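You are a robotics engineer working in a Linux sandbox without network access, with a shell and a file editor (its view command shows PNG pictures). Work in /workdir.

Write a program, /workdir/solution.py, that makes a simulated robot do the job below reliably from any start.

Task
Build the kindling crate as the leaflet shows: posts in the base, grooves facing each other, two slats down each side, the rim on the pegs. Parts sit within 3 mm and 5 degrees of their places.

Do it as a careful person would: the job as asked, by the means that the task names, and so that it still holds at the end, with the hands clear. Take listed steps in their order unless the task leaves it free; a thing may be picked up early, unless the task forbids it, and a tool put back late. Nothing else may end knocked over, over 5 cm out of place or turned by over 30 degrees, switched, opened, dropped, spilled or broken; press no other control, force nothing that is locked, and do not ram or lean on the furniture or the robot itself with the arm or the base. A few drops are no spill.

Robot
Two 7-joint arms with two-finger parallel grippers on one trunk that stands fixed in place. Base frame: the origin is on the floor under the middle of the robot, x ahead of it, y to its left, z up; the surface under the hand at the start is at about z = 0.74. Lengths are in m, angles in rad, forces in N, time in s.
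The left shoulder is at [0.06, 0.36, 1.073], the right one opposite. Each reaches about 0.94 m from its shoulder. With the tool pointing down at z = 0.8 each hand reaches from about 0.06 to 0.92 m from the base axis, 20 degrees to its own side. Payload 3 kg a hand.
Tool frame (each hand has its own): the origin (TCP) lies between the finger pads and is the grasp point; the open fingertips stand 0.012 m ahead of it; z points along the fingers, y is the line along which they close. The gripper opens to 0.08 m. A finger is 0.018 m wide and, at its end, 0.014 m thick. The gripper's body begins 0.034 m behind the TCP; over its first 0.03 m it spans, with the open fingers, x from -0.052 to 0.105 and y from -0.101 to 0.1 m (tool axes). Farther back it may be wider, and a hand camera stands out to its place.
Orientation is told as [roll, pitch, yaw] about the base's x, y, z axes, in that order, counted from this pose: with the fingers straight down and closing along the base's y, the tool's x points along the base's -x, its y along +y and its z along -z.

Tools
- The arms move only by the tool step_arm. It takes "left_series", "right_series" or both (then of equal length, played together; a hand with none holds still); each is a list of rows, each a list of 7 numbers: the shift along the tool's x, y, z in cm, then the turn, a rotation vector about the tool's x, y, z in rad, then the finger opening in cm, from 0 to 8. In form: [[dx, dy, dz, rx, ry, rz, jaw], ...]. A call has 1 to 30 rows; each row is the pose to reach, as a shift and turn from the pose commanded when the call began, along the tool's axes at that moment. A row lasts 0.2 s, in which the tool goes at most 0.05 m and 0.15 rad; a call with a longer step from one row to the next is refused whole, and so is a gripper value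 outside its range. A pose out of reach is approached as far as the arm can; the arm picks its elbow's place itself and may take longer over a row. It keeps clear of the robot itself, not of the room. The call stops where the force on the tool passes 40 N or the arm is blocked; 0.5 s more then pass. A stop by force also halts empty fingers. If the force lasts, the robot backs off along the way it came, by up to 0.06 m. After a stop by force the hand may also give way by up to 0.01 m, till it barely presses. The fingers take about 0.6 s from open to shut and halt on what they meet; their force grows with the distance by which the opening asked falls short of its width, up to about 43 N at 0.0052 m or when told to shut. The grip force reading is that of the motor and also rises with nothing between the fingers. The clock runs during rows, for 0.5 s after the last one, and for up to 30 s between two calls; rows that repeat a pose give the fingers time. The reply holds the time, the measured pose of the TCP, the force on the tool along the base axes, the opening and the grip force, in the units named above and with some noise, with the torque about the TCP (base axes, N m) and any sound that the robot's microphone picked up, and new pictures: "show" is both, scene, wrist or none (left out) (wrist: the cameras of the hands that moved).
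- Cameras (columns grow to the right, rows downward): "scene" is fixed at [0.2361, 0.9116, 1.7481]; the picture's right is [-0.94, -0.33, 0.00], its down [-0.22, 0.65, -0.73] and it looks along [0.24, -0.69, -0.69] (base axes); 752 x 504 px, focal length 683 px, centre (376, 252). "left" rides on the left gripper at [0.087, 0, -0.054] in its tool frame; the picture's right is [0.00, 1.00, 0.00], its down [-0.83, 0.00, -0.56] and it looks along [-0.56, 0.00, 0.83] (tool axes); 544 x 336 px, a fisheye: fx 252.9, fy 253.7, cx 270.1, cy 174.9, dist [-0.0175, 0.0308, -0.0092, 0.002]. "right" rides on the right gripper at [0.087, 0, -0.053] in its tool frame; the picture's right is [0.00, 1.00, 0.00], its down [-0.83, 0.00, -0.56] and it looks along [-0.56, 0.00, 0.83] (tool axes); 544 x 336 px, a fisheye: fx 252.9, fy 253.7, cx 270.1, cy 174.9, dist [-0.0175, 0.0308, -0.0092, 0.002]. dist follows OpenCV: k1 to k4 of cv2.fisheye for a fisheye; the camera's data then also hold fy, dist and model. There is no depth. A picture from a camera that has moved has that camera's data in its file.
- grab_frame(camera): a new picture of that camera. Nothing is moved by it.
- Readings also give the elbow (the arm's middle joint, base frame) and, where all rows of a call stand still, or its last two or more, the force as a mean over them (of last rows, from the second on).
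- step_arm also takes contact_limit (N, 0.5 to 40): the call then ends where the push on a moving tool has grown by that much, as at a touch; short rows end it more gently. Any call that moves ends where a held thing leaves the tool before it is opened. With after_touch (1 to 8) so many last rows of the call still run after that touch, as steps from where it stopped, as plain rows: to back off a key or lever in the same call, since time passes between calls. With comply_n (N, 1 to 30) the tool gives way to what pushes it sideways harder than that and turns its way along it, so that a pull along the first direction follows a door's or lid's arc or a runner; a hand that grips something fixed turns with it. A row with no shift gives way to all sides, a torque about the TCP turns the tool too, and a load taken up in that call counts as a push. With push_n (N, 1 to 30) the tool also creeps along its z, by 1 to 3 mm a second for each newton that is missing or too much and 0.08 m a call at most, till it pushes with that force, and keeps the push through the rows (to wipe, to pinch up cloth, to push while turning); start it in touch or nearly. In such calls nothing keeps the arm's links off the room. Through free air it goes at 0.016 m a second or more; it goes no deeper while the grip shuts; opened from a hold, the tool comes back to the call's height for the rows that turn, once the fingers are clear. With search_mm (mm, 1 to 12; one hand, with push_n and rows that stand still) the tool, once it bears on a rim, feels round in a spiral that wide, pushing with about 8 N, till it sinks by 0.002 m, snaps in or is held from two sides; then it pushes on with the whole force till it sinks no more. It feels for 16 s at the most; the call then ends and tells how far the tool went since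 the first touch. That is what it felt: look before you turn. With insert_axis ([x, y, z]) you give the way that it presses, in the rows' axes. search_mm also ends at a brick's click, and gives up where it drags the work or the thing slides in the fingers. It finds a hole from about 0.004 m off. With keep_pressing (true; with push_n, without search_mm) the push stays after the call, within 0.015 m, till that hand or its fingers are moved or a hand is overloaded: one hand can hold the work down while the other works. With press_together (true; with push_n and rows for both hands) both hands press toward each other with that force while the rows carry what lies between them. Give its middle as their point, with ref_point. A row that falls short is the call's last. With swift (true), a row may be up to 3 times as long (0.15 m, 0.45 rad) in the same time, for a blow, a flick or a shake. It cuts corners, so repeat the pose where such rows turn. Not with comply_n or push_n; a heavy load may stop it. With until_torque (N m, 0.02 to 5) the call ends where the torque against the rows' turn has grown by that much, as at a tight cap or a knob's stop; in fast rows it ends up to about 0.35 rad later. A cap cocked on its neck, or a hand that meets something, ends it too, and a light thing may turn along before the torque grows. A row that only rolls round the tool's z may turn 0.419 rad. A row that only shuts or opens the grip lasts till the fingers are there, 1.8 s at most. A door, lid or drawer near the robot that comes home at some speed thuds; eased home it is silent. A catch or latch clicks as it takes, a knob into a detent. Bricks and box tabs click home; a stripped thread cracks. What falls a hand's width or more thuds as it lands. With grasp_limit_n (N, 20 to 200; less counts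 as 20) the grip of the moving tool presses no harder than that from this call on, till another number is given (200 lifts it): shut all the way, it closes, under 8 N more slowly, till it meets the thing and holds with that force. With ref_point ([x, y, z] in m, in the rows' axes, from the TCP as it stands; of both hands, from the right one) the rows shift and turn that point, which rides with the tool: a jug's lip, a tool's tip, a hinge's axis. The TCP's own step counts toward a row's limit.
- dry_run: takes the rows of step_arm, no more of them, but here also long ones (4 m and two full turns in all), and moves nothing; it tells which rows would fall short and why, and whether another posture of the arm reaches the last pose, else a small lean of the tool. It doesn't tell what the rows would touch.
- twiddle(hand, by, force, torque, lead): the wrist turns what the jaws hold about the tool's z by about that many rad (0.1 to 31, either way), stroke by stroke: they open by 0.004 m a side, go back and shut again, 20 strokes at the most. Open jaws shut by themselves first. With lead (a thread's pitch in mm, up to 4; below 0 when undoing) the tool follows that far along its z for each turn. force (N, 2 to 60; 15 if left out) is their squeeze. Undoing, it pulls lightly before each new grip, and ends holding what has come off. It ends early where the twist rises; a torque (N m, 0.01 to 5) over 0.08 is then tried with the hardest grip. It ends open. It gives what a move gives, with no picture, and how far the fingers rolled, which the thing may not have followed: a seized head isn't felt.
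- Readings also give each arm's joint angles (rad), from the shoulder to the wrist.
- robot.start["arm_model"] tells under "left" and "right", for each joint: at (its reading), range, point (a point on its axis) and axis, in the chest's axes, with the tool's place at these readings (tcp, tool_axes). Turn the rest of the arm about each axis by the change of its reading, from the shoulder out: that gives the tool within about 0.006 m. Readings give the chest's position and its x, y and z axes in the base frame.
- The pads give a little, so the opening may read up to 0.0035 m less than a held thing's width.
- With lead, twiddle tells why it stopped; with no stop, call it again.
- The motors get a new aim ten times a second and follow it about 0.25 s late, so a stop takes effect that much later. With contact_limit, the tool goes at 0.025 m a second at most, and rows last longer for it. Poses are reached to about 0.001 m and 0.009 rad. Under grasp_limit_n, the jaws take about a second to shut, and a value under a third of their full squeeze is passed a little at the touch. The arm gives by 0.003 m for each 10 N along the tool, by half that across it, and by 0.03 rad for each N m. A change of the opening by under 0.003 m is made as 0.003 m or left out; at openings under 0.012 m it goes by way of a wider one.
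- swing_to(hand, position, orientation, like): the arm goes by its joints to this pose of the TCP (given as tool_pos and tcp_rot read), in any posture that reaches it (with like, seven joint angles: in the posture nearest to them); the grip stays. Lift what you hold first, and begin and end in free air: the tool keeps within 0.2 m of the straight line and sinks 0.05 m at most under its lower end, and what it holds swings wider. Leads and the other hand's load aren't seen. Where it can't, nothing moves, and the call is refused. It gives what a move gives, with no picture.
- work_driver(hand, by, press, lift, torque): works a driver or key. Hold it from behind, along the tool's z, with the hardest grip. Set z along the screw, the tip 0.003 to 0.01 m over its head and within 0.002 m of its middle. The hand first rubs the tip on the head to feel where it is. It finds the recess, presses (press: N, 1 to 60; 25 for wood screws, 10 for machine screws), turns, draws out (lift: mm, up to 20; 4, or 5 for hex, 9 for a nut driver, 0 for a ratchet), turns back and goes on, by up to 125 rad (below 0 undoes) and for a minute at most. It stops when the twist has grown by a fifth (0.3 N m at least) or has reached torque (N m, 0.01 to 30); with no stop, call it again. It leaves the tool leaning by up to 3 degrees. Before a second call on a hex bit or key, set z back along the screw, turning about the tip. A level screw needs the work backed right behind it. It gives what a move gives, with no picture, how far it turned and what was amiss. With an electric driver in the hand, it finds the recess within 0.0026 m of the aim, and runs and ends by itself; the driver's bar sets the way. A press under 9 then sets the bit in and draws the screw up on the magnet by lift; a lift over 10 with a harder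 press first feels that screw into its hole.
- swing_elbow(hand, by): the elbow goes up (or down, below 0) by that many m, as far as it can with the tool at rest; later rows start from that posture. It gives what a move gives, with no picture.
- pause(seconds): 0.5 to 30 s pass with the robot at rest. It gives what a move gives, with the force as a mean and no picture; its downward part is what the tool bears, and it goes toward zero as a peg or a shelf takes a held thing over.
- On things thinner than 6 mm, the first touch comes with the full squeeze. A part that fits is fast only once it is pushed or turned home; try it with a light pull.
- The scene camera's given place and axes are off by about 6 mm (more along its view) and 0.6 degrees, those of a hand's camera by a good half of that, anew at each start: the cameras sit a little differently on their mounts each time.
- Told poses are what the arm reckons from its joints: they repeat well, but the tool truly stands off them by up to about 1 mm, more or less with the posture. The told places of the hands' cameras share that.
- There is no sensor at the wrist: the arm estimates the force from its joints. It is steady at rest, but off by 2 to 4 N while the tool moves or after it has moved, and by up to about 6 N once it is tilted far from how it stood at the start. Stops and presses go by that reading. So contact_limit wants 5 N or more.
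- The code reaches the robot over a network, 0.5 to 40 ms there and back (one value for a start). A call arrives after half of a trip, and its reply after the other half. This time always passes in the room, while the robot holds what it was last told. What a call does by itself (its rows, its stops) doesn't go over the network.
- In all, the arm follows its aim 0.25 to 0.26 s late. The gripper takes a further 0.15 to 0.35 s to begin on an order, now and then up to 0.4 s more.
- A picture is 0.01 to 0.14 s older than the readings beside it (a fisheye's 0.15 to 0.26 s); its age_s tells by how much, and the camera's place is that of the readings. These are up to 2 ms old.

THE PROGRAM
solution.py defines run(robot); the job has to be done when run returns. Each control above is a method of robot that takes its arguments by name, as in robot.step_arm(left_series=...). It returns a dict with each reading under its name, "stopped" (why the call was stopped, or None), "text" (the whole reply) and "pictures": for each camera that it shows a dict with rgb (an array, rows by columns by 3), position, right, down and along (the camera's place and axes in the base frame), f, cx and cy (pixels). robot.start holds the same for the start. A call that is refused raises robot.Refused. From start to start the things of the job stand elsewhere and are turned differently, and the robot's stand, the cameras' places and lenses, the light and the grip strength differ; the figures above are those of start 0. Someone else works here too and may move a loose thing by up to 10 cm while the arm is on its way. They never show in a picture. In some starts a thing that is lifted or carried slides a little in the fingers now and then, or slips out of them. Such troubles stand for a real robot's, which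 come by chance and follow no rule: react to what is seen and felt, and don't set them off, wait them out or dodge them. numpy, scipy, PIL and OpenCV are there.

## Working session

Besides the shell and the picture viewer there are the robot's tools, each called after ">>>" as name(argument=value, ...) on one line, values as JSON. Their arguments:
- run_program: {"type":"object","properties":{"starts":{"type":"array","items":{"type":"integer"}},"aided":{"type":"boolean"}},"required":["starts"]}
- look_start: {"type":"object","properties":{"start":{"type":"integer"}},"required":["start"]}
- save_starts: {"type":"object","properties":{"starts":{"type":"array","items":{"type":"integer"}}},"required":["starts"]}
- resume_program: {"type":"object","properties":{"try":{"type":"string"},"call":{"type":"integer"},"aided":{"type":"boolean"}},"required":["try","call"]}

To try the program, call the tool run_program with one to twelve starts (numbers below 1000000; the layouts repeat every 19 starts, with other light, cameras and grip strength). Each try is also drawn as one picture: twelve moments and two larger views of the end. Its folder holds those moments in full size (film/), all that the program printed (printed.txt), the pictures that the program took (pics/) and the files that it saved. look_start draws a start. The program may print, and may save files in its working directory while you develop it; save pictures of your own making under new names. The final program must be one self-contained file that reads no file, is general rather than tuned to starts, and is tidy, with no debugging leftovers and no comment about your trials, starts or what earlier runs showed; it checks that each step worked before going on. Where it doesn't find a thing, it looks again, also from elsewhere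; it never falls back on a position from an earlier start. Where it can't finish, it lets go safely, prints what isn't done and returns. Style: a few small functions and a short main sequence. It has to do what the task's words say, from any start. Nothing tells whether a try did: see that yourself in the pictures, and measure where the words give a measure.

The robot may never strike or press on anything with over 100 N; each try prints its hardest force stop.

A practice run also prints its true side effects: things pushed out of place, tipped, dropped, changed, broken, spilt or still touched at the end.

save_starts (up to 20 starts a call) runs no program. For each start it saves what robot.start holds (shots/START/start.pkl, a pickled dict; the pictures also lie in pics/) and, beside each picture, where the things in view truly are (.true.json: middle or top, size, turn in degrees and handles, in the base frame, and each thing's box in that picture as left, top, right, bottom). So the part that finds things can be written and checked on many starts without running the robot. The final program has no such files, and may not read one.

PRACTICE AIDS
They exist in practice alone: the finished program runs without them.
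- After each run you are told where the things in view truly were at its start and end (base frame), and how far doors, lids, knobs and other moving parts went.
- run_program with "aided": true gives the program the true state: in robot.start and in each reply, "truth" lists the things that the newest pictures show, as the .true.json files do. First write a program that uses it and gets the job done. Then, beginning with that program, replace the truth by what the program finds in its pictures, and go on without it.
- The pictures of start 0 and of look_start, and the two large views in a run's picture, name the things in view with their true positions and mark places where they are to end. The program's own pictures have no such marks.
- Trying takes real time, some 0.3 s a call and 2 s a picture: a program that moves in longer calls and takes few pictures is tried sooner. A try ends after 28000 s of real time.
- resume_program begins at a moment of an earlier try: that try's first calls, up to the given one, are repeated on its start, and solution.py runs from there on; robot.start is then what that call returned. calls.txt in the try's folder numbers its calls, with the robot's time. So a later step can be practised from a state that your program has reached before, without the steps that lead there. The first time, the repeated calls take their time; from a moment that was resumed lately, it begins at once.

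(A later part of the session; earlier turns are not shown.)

>>> run_program(starts=[1,3,5,7,8,9,10,12,15,17], aided=true)

```text
start 1: the program ran to its end; ended at 49 s after 35 calls; force stops 0; side effects: none; picture: runs/006_start1/film.png
truly, at the start (base frame, m): crate base middle [0.409, -0.023, 0.749], turned -1.0 degrees; grooved post middle [0.617, 0.056, 0.803], turned 146.0 degrees; grooved post middle [0.384, 0.139, 0.803], turned 143.0 degrees; grooved post middle [0.401, 0.368, 0.803], turned 82.0 degrees; grooved post middle [0.524, 0.306, 0.803], turned 46.0 degrees; long slat middle [0.461, -0.314, 0.762], turned 93.0 degrees; long slat middle [0.753, -0.184, 0.762], turned 170.0 degrees; long slat middle [0.626, -0.263, 0.762], turned -94.0 degrees; long slat middle [0.533, -0.333, 0.762], turned 89.0 degrees; short slat middle [0.757, -0.273, 0.762], turned 61.0 degrees; short slat middle [0.764, -0.136, 0.762], turned 3.0 degrees; short slat middle [0.629, -0.026, 0.762], turned -156.0 degrees; short slat middle [0.757, -0.417, 0.762], turned 4.0 degrees; crate rim middle [0.722, 0.235, 0.748], turned 174.0 degrees
truly, at the end (base frame, m): crate base middle [0.409, -0.023, 0.749], turned -1.0 degrees; grooved post middle [0.617, 0.056, 0.803], turned 146.0 degrees; grooved post middle [0.384, 0.139, 0.803], turned 143.0 degrees; grooved post middle [0.401, 0.368, 0.803], turned 82.0 degrees; grooved post middle [0.524, 0.306, 0.803], turned 46.0 degrees; long slat middle [0.461, -0.314, 0.762], turned 93.0 degrees; long slat middle [0.753, -0.184, 0.762], turned 170.0 degrees; long slat middle [0.626, -0.263, 0.762], turned -94.0 degrees; long slat middle [0.533, -0.333, 0.762], turned 89.0 degrees; short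 slat middle [0.757, -0.273, 0.762], turned 61.0 degrees; short slat middle [0.764, -0.136, 0.762], turned 3.0 degrees; short slat middle [0.629, -0.026, 0.762], turned -156.0 degrees; short slat middle [0.757, -0.417, 0.762], turned 4.0 degrees; crate rim middle [0.722, 0.235, 0.748], turned 174.0 degrees
real 67.45213747024536

start 3: the program ran to its end; ended at 50 s after 35 calls; force stops 0; side effects: none; picture: runs/006_start3/film.png
truly, at the start (base frame, m): crate base middle [0.65, -0.059, 0.749], turned 148.0 degrees; grooved post middle [0.455, 0.101, 0.803], turned 75.0 degrees; grooved post middle [0.401, -0.068, 0.803], turned 85.0 degrees; grooved post middle [0.434, 0.368, 0.803], turned 81.0 degrees; grooved post middle [0.358, 0.223, 0.803], turned 93.0 degrees; long slat middle [0.323, -0.159, 0.762], turned -91.0 degrees; long slat middle [0.537, -0.358, 0.762], turned -111.0 degrees; long slat middle [0.459, -0.2, 0.762], turned 88.0 degrees; long slat middle [0.611, -0.42, 0.762], turned 93.0 degrees; short slat middle [0.918, -0.307, 0.762], turned 17.0 degrees; short slat middle [0.687, -0.285, 0.762], turned -94.0 degrees; short slat middle [0.785, -0.297, 0.762], turned -6.0 degrees; short slat middle [0.843, -0.411, 0.762], turned -71.0 degrees; crate rim middle [0.672, 0.248, 0.748], turned -88.0 degrees; leaflet middle [0.969, -0.05, 0.873], turned -90.0 degrees
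truly, at the end (base frame, m): crate base middle [0.65, -0.059, 0.749], turned 148.0 degrees; grooved post middle [0.455, 0.101, 0.803], turned 75.0 degrees; grooved post middle [0.401, -0.068, 0.803], turned 85.0 degrees; grooved post middle [0.434, 0.368, 0.803], turned 81.0 degrees; grooved post middle [0.358, 0.223, 0.803], turned 93.0 degrees; long slat middle [0.323, -0.159, 0.762], turned -91.0 degrees; long slat middle [0.537, -0.358, 0.762], turned -111.0 degrees; long slat middle [0.459, -0.2, 0.762], turned 88.0 degrees; long slat middle [0.611, -0.42, 0.762], turned 93.0 degrees; short slat middle [0.918, -0.307, 0.762], turned 17.0 degrees; short slat middle [0.687, -0.285, 0.762], turned -94.0 degrees; short slat middle [0.785, -0.297, 0.762], turned -6.0 degrees; short slat middle [0.843, -0.411, 0.762], turned -71.0 degrees; crate rim middle [0.672, 0.248, 0.748], turned -88.0 degrees
SHORT [-0.00545301  0.00359298 -0.00120049]
real 70.1344780921936

start 5: the program ran to its end; ended at 51 s after 35 calls; force stops 0; side effects: none; picture: runs/006_start5/film.png
truly, at the start (base frame, m): crate base middle [0.57, 0.05, 0.749], turned -90.0 degrees; grooved post middle [0.697, 0.075, 0.803], turned -75.0 degrees; grooved post middle [0.765, 0.072, 0.803], turned -150.0 degrees; grooved post middle [0.43, 0.41, 0.803], turned -129.0 degrees; grooved post middle [0.359, 0.313, 0.803], turned -167.0 degrees; long slat middle [0.462, -0.293, 0.762], turned 61.0 degrees; long slat middle [0.626, -0.238, 0.762], turned -89.0 degrees; long slat middle [0.577, -0.223, 0.762], turned -77.0 degrees; long slat middle [0.382, 0.046, 0.762], turned 152.0 degrees; short slat middle [0.759, -0.285, 0.762], turned 121.0 degrees; short slat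 middle [0.728, -0.188, 0.762], turned -8.0 degrees; short slat middle [0.731, -0.004, 0.762], turned -171.0 degrees; short slat middle [0.659, -0.326, 0.762], turned -90.0 degrees; crate rim middle [0.645, 0.446, 0.748], turned -138.0 degrees
truly, at the end (base frame, m): crate base middle [0.57, 0.05, 0.749], turned -90.0 degrees; grooved post middle [0.697, 0.075, 0.803], turned -75.0 degrees; grooved post middle [0.765, 0.072, 0.803], turned -150.0 degrees; grooved post middle [0.43, 0.41, 0.803], turned -129.0 degrees; grooved post middle [0.359, 0.313, 0.803], turned -167.0 degrees; long slat middle [0.462, -0.293, 0.762], turned 61.0 degrees; long slat middle [0.626, -0.238, 0.762], turned -89.0 degrees; long slat middle [0.577, -0.223, 0.762], turned -77.0 degrees; long slat middle [0.382, 0.046, 0.762], turned 152.0 degrees; short slat middle [0.759, -0.285, 0.762], turned 121.0 degrees; short slat middle [0.728, -0.188, 0.762], turned -8.0 degrees; short slat middle [0.731, -0.004, 0.762], turned -171.0 degrees; short slat middle [0.659, -0.326, 0.762], turned -90.0 degrees; crate rim middle [0.645, 0.446, 0.748], turned -138.0 degrees
real 79.40105128288269

start 7: the program ran to its end; ended at 49 s after 35 calls; force stops 0; side effects: none; picture: runs/006_start7/film.png
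truly, at the start (base frame, m): crate base middle [0.701, 0.067, 0.749], turned -173.0 degrees; grooved post middle [0.486, 0.119, 0.803], turned 65.0 degrees; grooved post middle [0.507, 0.425, 0.803], turned 160.0 degrees; grooved post middle [0.562, 0.293, 0.803], turned 69.0 degrees; grooved post middle [0.417, 0.471, 0.803], turned 177.0 degrees; long slat middle [0.671, -0.096, 0.762], turned -28.0 degrees; long slat middle [0.405, -0.161, 0.762], turned -3.0 degrees; long slat middle [0.595, -0.273, 0.762], turned 32.0 degrees; long slat middle [0.518, -0.438, 0.762], turned 35.0 degrees; short slat middle [0.676, -0.186, 0.762], turned -6.0 degrees; short slat middle [0.785, -0.451, 0.762], turned 122.0 degrees; short slat middle [0.826, -0.18, 0.762], turned 22.0 degrees; short slat middle [0.749, -0.323, 0.762], turned 14.0 degrees; crate rim middle [0.731, 0.307, 0.748], turned 0.0 degrees
truly, at the end (base frame, m): crate base middle [0.701, 0.067, 0.749], turned -173.0 degrees; grooved post middle [0.486, 0.119, 0.803], turned 65.0 degrees; grooved post middle [0.507, 0.425, 0.803], turned 160.0 degrees; grooved post middle [0.562, 0.293, 0.803], turned 69.0 degrees; grooved post middle [0.417, 0.471, 0.803], turned 177.0 degrees; long slat middle [0.671, -0.096, 0.762], turned -28.0 degrees; long slat middle [0.405, -0.161, 0.762], turned -3.0 degrees; long slat middle [0.595, -0.273, 0.762], turned 32.0 degrees; long slat middle [0.518, -0.438, 0.762], turned 35.0 degrees; short slat middle [0.676, -0.186, 0.762], turned -6.0 degrees; short slat middle [0.785, -0.451, 0.762], turned 122.0 degrees; short slat middle [0.826, -0.18, 0.762], turned 22.0 degrees; short slat middle [0.749, -0.323, 0.762], turned 14.0 degrees; crate rim middle [0.731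, 0.307, 0.748], turned 0.0 degrees
SHORT [-0.00685301 -0.00399298 -0.00170049]
real 67.01919412612915

start 8: the program ran to its end; ended at 68 s after 46 calls; force stops 0; side effects: none; picture: runs/006_start8/film.png
truly, at the start (base frame, m): crate base middle [0.73, 0.106, 0.749], turned 178.0 degrees; grooved post middle [0.428, 0.488, 0.803], turned 116.0 degrees; grooved post middle [0.531, 0.265, 0.803], turned 165.0 degrees; grooved post middle [0.619, 0.253, 0.803], turned 125.0 degrees; grooved post middle [0.452, 0.28, 0.803], turned -117.0 degrees; long slat middle [0.59, -0.157, 0.762], turned 89.0 degrees; long slat middle [0.55, -0.197, 0.762], turned -83.0 degrees; long slat middle [0.689, -0.092, 0.762], turned -98.0 degrees; long slat middle [0.828, -0.229, 0.762], turned -174.0 degrees; short slat middle [0.468, 0.008, 0.762], turned 180.0 degrees; short slat middle [0.774, -0.073, 0.762], turned 87.0 degrees; short slat middle [0.913, 0.144, 0.762], turned -99.0 degrees; short slat middle [0.864, -0.167, 0.762], turned 11.0 degrees; crate rim middle [0.799, 0.382, 0.748], turned 65.0 degrees
truly, at the end (base frame, m): crate base middle [0.66, 0.105, 0.749], turned 178.0 degrees; grooved post middle [0.531, 0.265, 0.803], turned 165.0 degrees; grooved post middle [0.619, 0.253, 0.803], turned 125.0 degrees; grooved post middle [0.452, 0.28, 0.803], turned -117.0 degrees; long slat middle [0.59, -0.157, 0.762], turned 89.0 degrees; long slat middle [0.55, -0.197, 0.762], turned -83.0 degrees; long slat middle [0.689, -0.092, 0.762], turned -98.0 degrees; long slat middle [0.828, -0.229, 0.762], turned -174.0 degrees; short slat middle [0.468, 0.008, 0.762], turned 180.0 degrees; short slat middle [0.774, -0.073, 0.762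], turned 87.0 degrees; short slat middle [0.913, 0.144, 0.762], turned -99.0 degrees; short slat middle [0.864, -0.167, 0.762], turned 11.0 degrees; crate rim middle [0.799, 0.382, 0.748], turned 65.0 degrees
SHORT [-0.01365301 -0.00749298 -0.00210049]
real 68.21890592575073
t: 61.6
left_tool_pos: [0.6109, 0.0451, 0.7587]
left_tcp_rot: [0.002, 0.003, -1.602]
left_ft_force: [1.4, -0.9, 0.8]
left_ft_torque: [0.02, 0.04, 0.29]
left_gripper_width: 0.0198
left_gripper_force: 0
t: 62.7
left_tool_pos: [0.6109, 0.0453, 0.7586]
left_tcp_rot: [0.002, 0.003, -1.602]
left_ft_force: [1.3, -0.9, 0.6]
left_mean force: [1.23, -0.79, 0.83]
left_ft_torque: [0.13, 0.04, 0.33]
left_gripper_width: 0.0106
left_gripper_force: 25.9
left_join
t: 64.8
left_tool_pos: [0.5409, 0.0453, 0.7591]
left_tcp_rot: [0.004, 0.002, -1.604]
left_ft_force: [0.4, -0.8, -0.2]
left_ft_torque: [0.06, 0.19, 0.05]
left_gripper_width: 0.0106
left_gripper_force: 25.9
left_joint angles: [0.386, 0.635, 0.175, 2.08

start 9: the program ran to its end; ended at 50 s after 35 calls; force stops 0; side effects: none; picture: runs/006_start9/film.png
truly, at the start (base frame, m): crate base middle [0.561, 0.122, 0.749], turned -93.0 degrees; grooved post middle [0.497, 0.479, 0.803], turned -96.0 degrees; grooved post middle [0.784, 0.181, 0.803], turned 65.0 degrees; grooved post middle [0.526, 0.365, 0.803], turned -82.0 degrees; grooved post middle [0.742, 0.113, 0.803], turned -89.0 degrees; long slat middle [0.476, -0.21, 0.762], turned -88.0 degrees; long slat middle [0.529, -0.231, 0.762], turned -99.0 degrees; long slat middle [0.308, -0.031, 0.762], turned 73.0 degrees; long slat middle [0.657, -0.145, 0.762], turned -111.0 degrees; short slat middle [0.747, -0.141, 0.762], turned -103.0 degrees; short slat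 middle [0.636, -0.435, 0.762], turned -28.0 degrees; short slat middle [0.802, 0.009, 0.762], turned 96.0 degrees; short slat middle [0.584, -0.197, 0.762], turned 94.0 degrees; crate rim middle [0.731, 0.468, 0.748], turned -65.0 degrees
truly, at the end (base frame, m): crate base middle [0.561, 0.122, 0.749], turned -93.0 degrees; grooved post middle [0.497, 0.479, 0.803], turned -96.0 degrees; grooved post middle [0.784, 0.181, 0.803], turned 65.0 degrees; grooved post middle [0.526, 0.365, 0.803], turned -82.0 degrees; grooved post middle [0.742, 0.113, 0.803], turned -89.0 degrees; long slat middle [0.476, -0.21, 0.762], turned -88.0 degrees; long slat middle [0.529, -0.231, 0.762], turned -99.0 degrees; long slat middle [0.308, -0.031, 0.762], turned 73.0 degrees; long slat middle [0.657, -0.145, 0.762], turned -111.0 degrees; short slat middle [0.747, -0.141, 0.762], turned -103.0 degrees; short slat middle [0.636, -0.435, 0.762], turned -28.0 degrees; short slat middle [0.802, 0.009, 0.762], turned 96.0 degrees; short slat middle [0.584, -0.197, 0.762], turned 94.0 degrees; crate rim middle [0.731, 0.468, 0.748], turned -65.0 degrees
real 69.55766081809998

start 10: the program ran to its end; ended at 50 s after 35 calls; force stops 0; side effects: none; picture: runs/006_start10/film.png
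truly, at the start (base frame, m): crate base middle [0.609, 0.091, 0.749], turned -90.0 degrees; grooved post middle [0.599, 0.3, 0.803], turned -31.0 degrees; grooved post middle [0.589, 0.515, 0.803], turned -141.0 degrees; grooved post middle [0.801, 0.229, 0.803], turned -179.0 degrees; grooved post middle [0.443, 0.184, 0.803], turned 114.0 degrees; long slat middle [0.385, -0.057, 0.762], turned -32.0 degrees; long slat middle [0.809, -0.327, 0.762], turned -159.0 degrees; long slat middle [0.493, -0.226, 0.762], turned 139.0 degrees; long slat middle [0.812, 0.089, 0.762], turned -93.0 degrees; short slat middle [0.721, -0.09, 0.762], turned 1.0 degrees; short slat middle [0.761, 0.127, 0.762], turned 86.0 degrees; short slat middle [0.534, -0.097, 0.762], turned 12.0 degrees; short slat middle [0.685, -0.14, 0.762], turned 177.0 degrees; crate rim middle [0.788, 0.463, 0.748], turned 70.0 degrees
truly, at the end (base frame, m): crate base middle [0.609, 0.091, 0.749], turned -90.0 degrees; grooved post middle [0.599, 0.3, 0.803], turned -31.0 degrees; grooved post middle [0.589, 0.515, 0.803], turned -141.0 degrees; grooved post middle [0.801, 0.229, 0.803], turned -179.0 degrees; grooved post middle [0.443, 0.184, 0.803], turned 114.0 degrees; long slat middle [0.385, -0.057, 0.762], turned -32.0 degrees; long slat middle [0.809, -0.327, 0.762], turned -159.0 degrees; long slat middle [0.493, -0.226, 0.762], turned 139.0 degrees; long slat middle [0.812, 0.089, 0.762], turned -93.0 degrees; short slat middle [0.721, -0.09, 0.762], turned 1.0 degrees; short slat middle [0.761, 0.127, 0.762], turned 86.0 degrees; short slat middle [0.534, -0.097, 0.762], turned 12.0 degrees; short slat middle [0.685, -0.14, 0.762], turned 177.0 degrees; crate rim middle [0.788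, 0.463, 0.748], turned 70.0 degrees
SHORT [-0.00655301 -0.00329298 -0.00110049]
real 75.04854583740234

start 12: the program ran to its end; ended at 50 s after 35 calls; force stops 0; side effects: none; picture: runs/006_start12/film.png
truly, at the start (base frame, m): crate base middle [0.674, 0.102, 0.749], turned -91.0 degrees; grooved post middle [0.617, 0.497, 0.803], turned -105.0 degrees; grooved post middle [0.545, 0.173, 0.803], turned 71.0 degrees; grooved post middle [0.592, 0.373, 0.803], turned 162.0 degrees; grooved post middle [0.795, 0.482, 0.803], turned -176.0 degrees; long slat middle [0.821, -0.116, 0.762], turned -16.0 degrees; long slat middle [0.515, -0.193, 0.762], turned -101.0 degrees; long slat middle [0.684, -0.14, 0.762], turned -85.0 degrees; long slat middle [0.849, 0.029, 0.762], turned 113.0 degrees; short slat middle [0.504, 0.068, 0.762], turned 158.0 degrees; short slat middle [0.911, -0.299, 0.762], turned 160.0 degrees; short slat middle [0.593, -0.133, 0.762], turned 50.0 degrees; short slat middle [0.796, -0.241, 0.762], turned 115.0 degrees; crate rim middle [0.868, 0.312, 0.748], turned -91.0 degrees
truly, at the end (base frame, m): crate base middle [0.674, 0.102, 0.749], turned -91.0 degrees; grooved post middle [0.617, 0.497, 0.803], turned -105.0 degrees; grooved post middle [0.545, 0.173, 0.803], turned 71.0 degrees; grooved post middle [0.592, 0.373, 0.803], turned 162.0 degrees; grooved post middle [0.795, 0.482, 0.803], turned -176.0 degrees; long slat middle [0.821, -0.116, 0.762], turned -16.0 degrees; long slat middle [0.515, -0.193, 0.762], turned -101.0 degrees; long slat middle [0.684, -0.14, 0.762], turned -85.0 degrees; long slat middle [0.849, 0.029, 0.762], turned 113.0 degrees; short slat middle [0.504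, 0.068, 0.762], turned 158.0 degrees; short slat middle [0.911, -0.299, 0.762], turned 160.0 degrees; short slat middle [0.593, -0.133, 0.762], turned 50.0 degrees; short slat middle [0.796, -0.241, 0.762], turned 115.0 degrees; crate rim middle [0.868, 0.312, 0.748], turned -91.0 degrees
SHORT [-0.01115301 -0.00629298 -0.00220049]
real 73.02039813995361

start 15: the program ran to its end; ended at 51 s after 35 calls; force stops 0; side effects: none; picture: runs/006_start15/film.png
truly, at the start (base frame, m): crate base middle [0.588, 0.091, 0.749], turned -97.0 degrees; grooved post middle [0.348, 0.228, 0.803], turned -49.0 degrees; grooved post middle [0.483, 0.287, 0.803], turned -32.0 degrees; grooved post middle [0.3, 0.401, 0.803], turned 94.0 degrees; grooved post middle [0.444, 0.381, 0.803], turned -56.0 degrees; long slat middle [0.511, -0.179, 0.762], turned -78.0 degrees; long slat middle [0.326, 0.047, 0.762], turned -96.0 degrees; long slat middle [0.581, -0.145, 0.762], turned 86.0 degrees; long slat middle [0.627, -0.163, 0.762], turned -85.0 degrees; short slat middle [0.757, 0.02, 0.762], turned 143.0 degrees; short slat middle [0.758, -0.202, 0.762], turned 135.0 degrees; short slat middle [0.858, -0.296, 0.762], turned -75.0 degrees; short slat middle [0.597, -0.363, 0.762], turned 109.0 degrees; crate rim middle [0.644, 0.411, 0.748], turned 74.0 degrees; leaflet middle [0.931, 0.159, 0.873], turned -85.0 degrees
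truly, at the end (base frame, m): crate base middle [0.588, 0.091, 0.749], turned -97.0 degrees; grooved post middle [0.348, 0.228, 0.803], turned -49.0 degrees; grooved post middle [0.483, 0.287, 0.803], turned -32.0 degrees; grooved post middle [0.3, 0.401, 0.803], turned 94.0 degrees; grooved post middle [0.444, 0.381, 0.803], turned -56.0 degrees; long slat middle [0.511, -0.179, 0.762], turned -78.0 degrees; long slat middle [0.326, 0.047, 0.762], turned -96.0 degrees; long slat middle [0.581, -0.145, 0.762], turned 86.0 degrees; long slat middle [0.627, -0.163, 0.762], turned -85.0 degrees; short slat middle [0.757, 0.02, 0.762], turned 143.0 degrees; short slat middle [0.758, -0.202, 0.762], turned 135.0 degrees; short slat middle [0.858, -0.296, 0.762], turned -75.0 degrees; short slat middle [0.597, -0.363, 0.762], turned 109.0 degrees; crate rim middle [0.644, 0.411, 0.748], turned 74.0 degrees
real 71.4516954421997

start 17: the program ran to its end; ended at 50 s after 35 calls; force stops 0; side effects: none; picture: runs/006_start17/film.png
truly, at the start (base frame, m): crate base middle [0.387, -0.03, 0.749], turned 176.0 degrees; grooved post middle [0.513, 0.126, 0.803], turned -50.0 degrees; grooved post middle [0.358, 0.303, 0.803], turned -175.0 degrees; grooved post middle [0.461, 0.321, 0.803], turned 117.0 degrees; grooved post middle [0.523, 0.322, 0.803], turned 107.0 degrees; long slat middle [0.586, -0.429, 0.762], turned -149.0 degrees; long slat middle [0.693, -0.313, 0.762], turned 92.0 degrees; long slat middle [0.337, -0.275, 0.762], turned 149.0 degrees; long slat middle [0.527, -0.27, 0.762], turned 29.0 degrees; short slat middle [0.807, -0.012, 0.762], turned -73.0 degrees; short slat middle [0.752, -0.008, 0.762], turned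 83.0 degrees; short slat middle [0.59, -0.019, 0.762], turned -39.0 degrees; short slat middle [0.888, -0.295, 0.762], turned -126.0 degrees; crate rim middle [0.688, 0.266, 0.748], turned 90.0 degrees
truly, at the end (base frame, m): crate base middle [0.387, -0.03, 0.749], turned 176.0 degrees; grooved post middle [0.513, 0.126, 0.803], turned -50.0 degrees; grooved post middle [0.358, 0.303, 0.803], turned -175.0 degrees; grooved post middle [0.461, 0.321, 0.803], turned 117.0 degrees; grooved post middle [0.523, 0.322, 0.803], turned 107.0 degrees; long slat middle [0.586, -0.429, 0.762], turned -149.0 degrees; long slat middle [0.693, -0.313, 0.762], turned 92.0 degrees; long slat middle [0.337, -0.275, 0.762], turned 149.0 degrees; long slat middle [0.527, -0.27, 0.762], turned 29.0 degrees; short slat middle [0.807, -0.012, 0.762], turned -73.0 degrees; short slat middle [0.752, -0.008, 0.762], turned 83.0 degrees; short slat middle [0.59, -0.019, 0.762], turned -39.0 degrees; short slat middle [0.888, -0.295, 0.762], turned -126.0 degrees; crate rim middle [0.688, 0.266, 0.748], turned 90.0 degrees
real 68.71508622169495
```

```bash
cd /workdir; ls -la --time-style=full-iso runs
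```

```text
total 64
drwxr-xr-x 16 agent agent 4096 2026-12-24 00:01:28.059510584 +0000 .
drwxr-xr-x  8 agent agent 4096 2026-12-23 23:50:19.463745142 +0000 ..
drwxr-xr-x  3 agent agent 4096 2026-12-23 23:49:30.399540126 +0000 002_start1
drwxr-xr-x  4 agent agent 4096 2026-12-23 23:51:34.299488883 +0000 003_start0
drwxr-xr-x  4 agent agent 4096 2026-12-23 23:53:28.203493046 +0000 004_start0
drwxr-xr-x  4 agent agent 4096 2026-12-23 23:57:50.095502618 +0000 005_start0
drwxr-xr-x  4 agent agent 4096 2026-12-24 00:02:13.583512248 +0000 006_start1
drwxr-xr-x  4 agent agent 4096 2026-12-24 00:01:46.395511255 +0000 006_start10
drwxr-xr-x  4 agent agent 4096 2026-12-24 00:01:52.559511480 +0000 006_start12
drwxr-xr-x  4 agent agent 4096 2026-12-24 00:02:47.919513503 +0000 006_start15
drwxr-xr-x  4 agent agent 4096 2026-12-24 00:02:12.063512193 +0000 006_start17
drwxr-xr-x  4 agent agent 4096 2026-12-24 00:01:45.979511239 +0000 006_start3
drwxr-xr-x  4 agent agent 4096 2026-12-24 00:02:19.531512466 +0000 006_start5
drwxr-xr-x  4 agent agent 4096 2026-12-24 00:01:38.703510973 +0000 006_start7
drwxr-xr-x  4 agent agent 4096 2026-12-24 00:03:05.575514149 +0000 006_start8
drwxr-xr-x  4 agent agent 4096 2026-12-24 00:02:13.915512260 +0000 006_start9
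```

```bash
cd /workdir
cat > dev/t.py <<'E'
import pickle,cv2,numpy as np
from scipy.spatial.transform import Rotation as Rot
S=pickle.load(open('runs/005_start0/shots.pkl','rb'))
def proj(s,P):
    r=np.hypot(P[...,0],P[...,1])+1e-12;t=np.arctan2(r,P[...,2]);d=s['dist'];t2=t*t
    g=t*(1+t2*(d[0]+t2*(d[1]+t2*(d[2]+t2*d[3]))))/r
    return np.stack([s['f']*g*P[...,0]+s['cx']-.5,s['fy']*g*P[...,1]+s['cy']-.5],-1).astype(np.float32)
out=[]
for i,y in ((13,0),(15,0)):
    s=S[i];C=np.stack([s['right'],s['down'],s['along']],1);c=s['position']+C@np.array([-.56,-3.5,-5])/1000;C=C@Rot.from_rotvec(np.array([-3.5-1.6,-1.2,-4])/1000).as_matrix()
    X,Z=np.meshgrid(np.arange(-130,130,1/3),np.arange(-250,30,1/3))
    P=np.stack([.5-X/1000,X*0+y,1.05-Z/1000],-1)
    im=cv2.remap(s['rgb'][:,:,::-1],proj(s,(P-c)@C),None,cv2.INTER_CUBIC)
    for x in range(-120,130,20):cv2.line(im,((x+130)*3,0),((x+130)*3,840),(0,255,0));cv2.putText(im,str(x),((x+130)*3,12),0,.4,(0,0,255))
    for z in range(-240,30,20):cv2.line(im,(0,(z+250)*3),(780,(z+250)*3),(0,255,0));cv2.putText(im,str(z),(0,(z+250)*3),0,.4,(0,0,255))
    out.append(im)
cv2.imwrite('view/a.png',np.hstack(out))
E
python3 dev/t.py
```

```text
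(no output)
```

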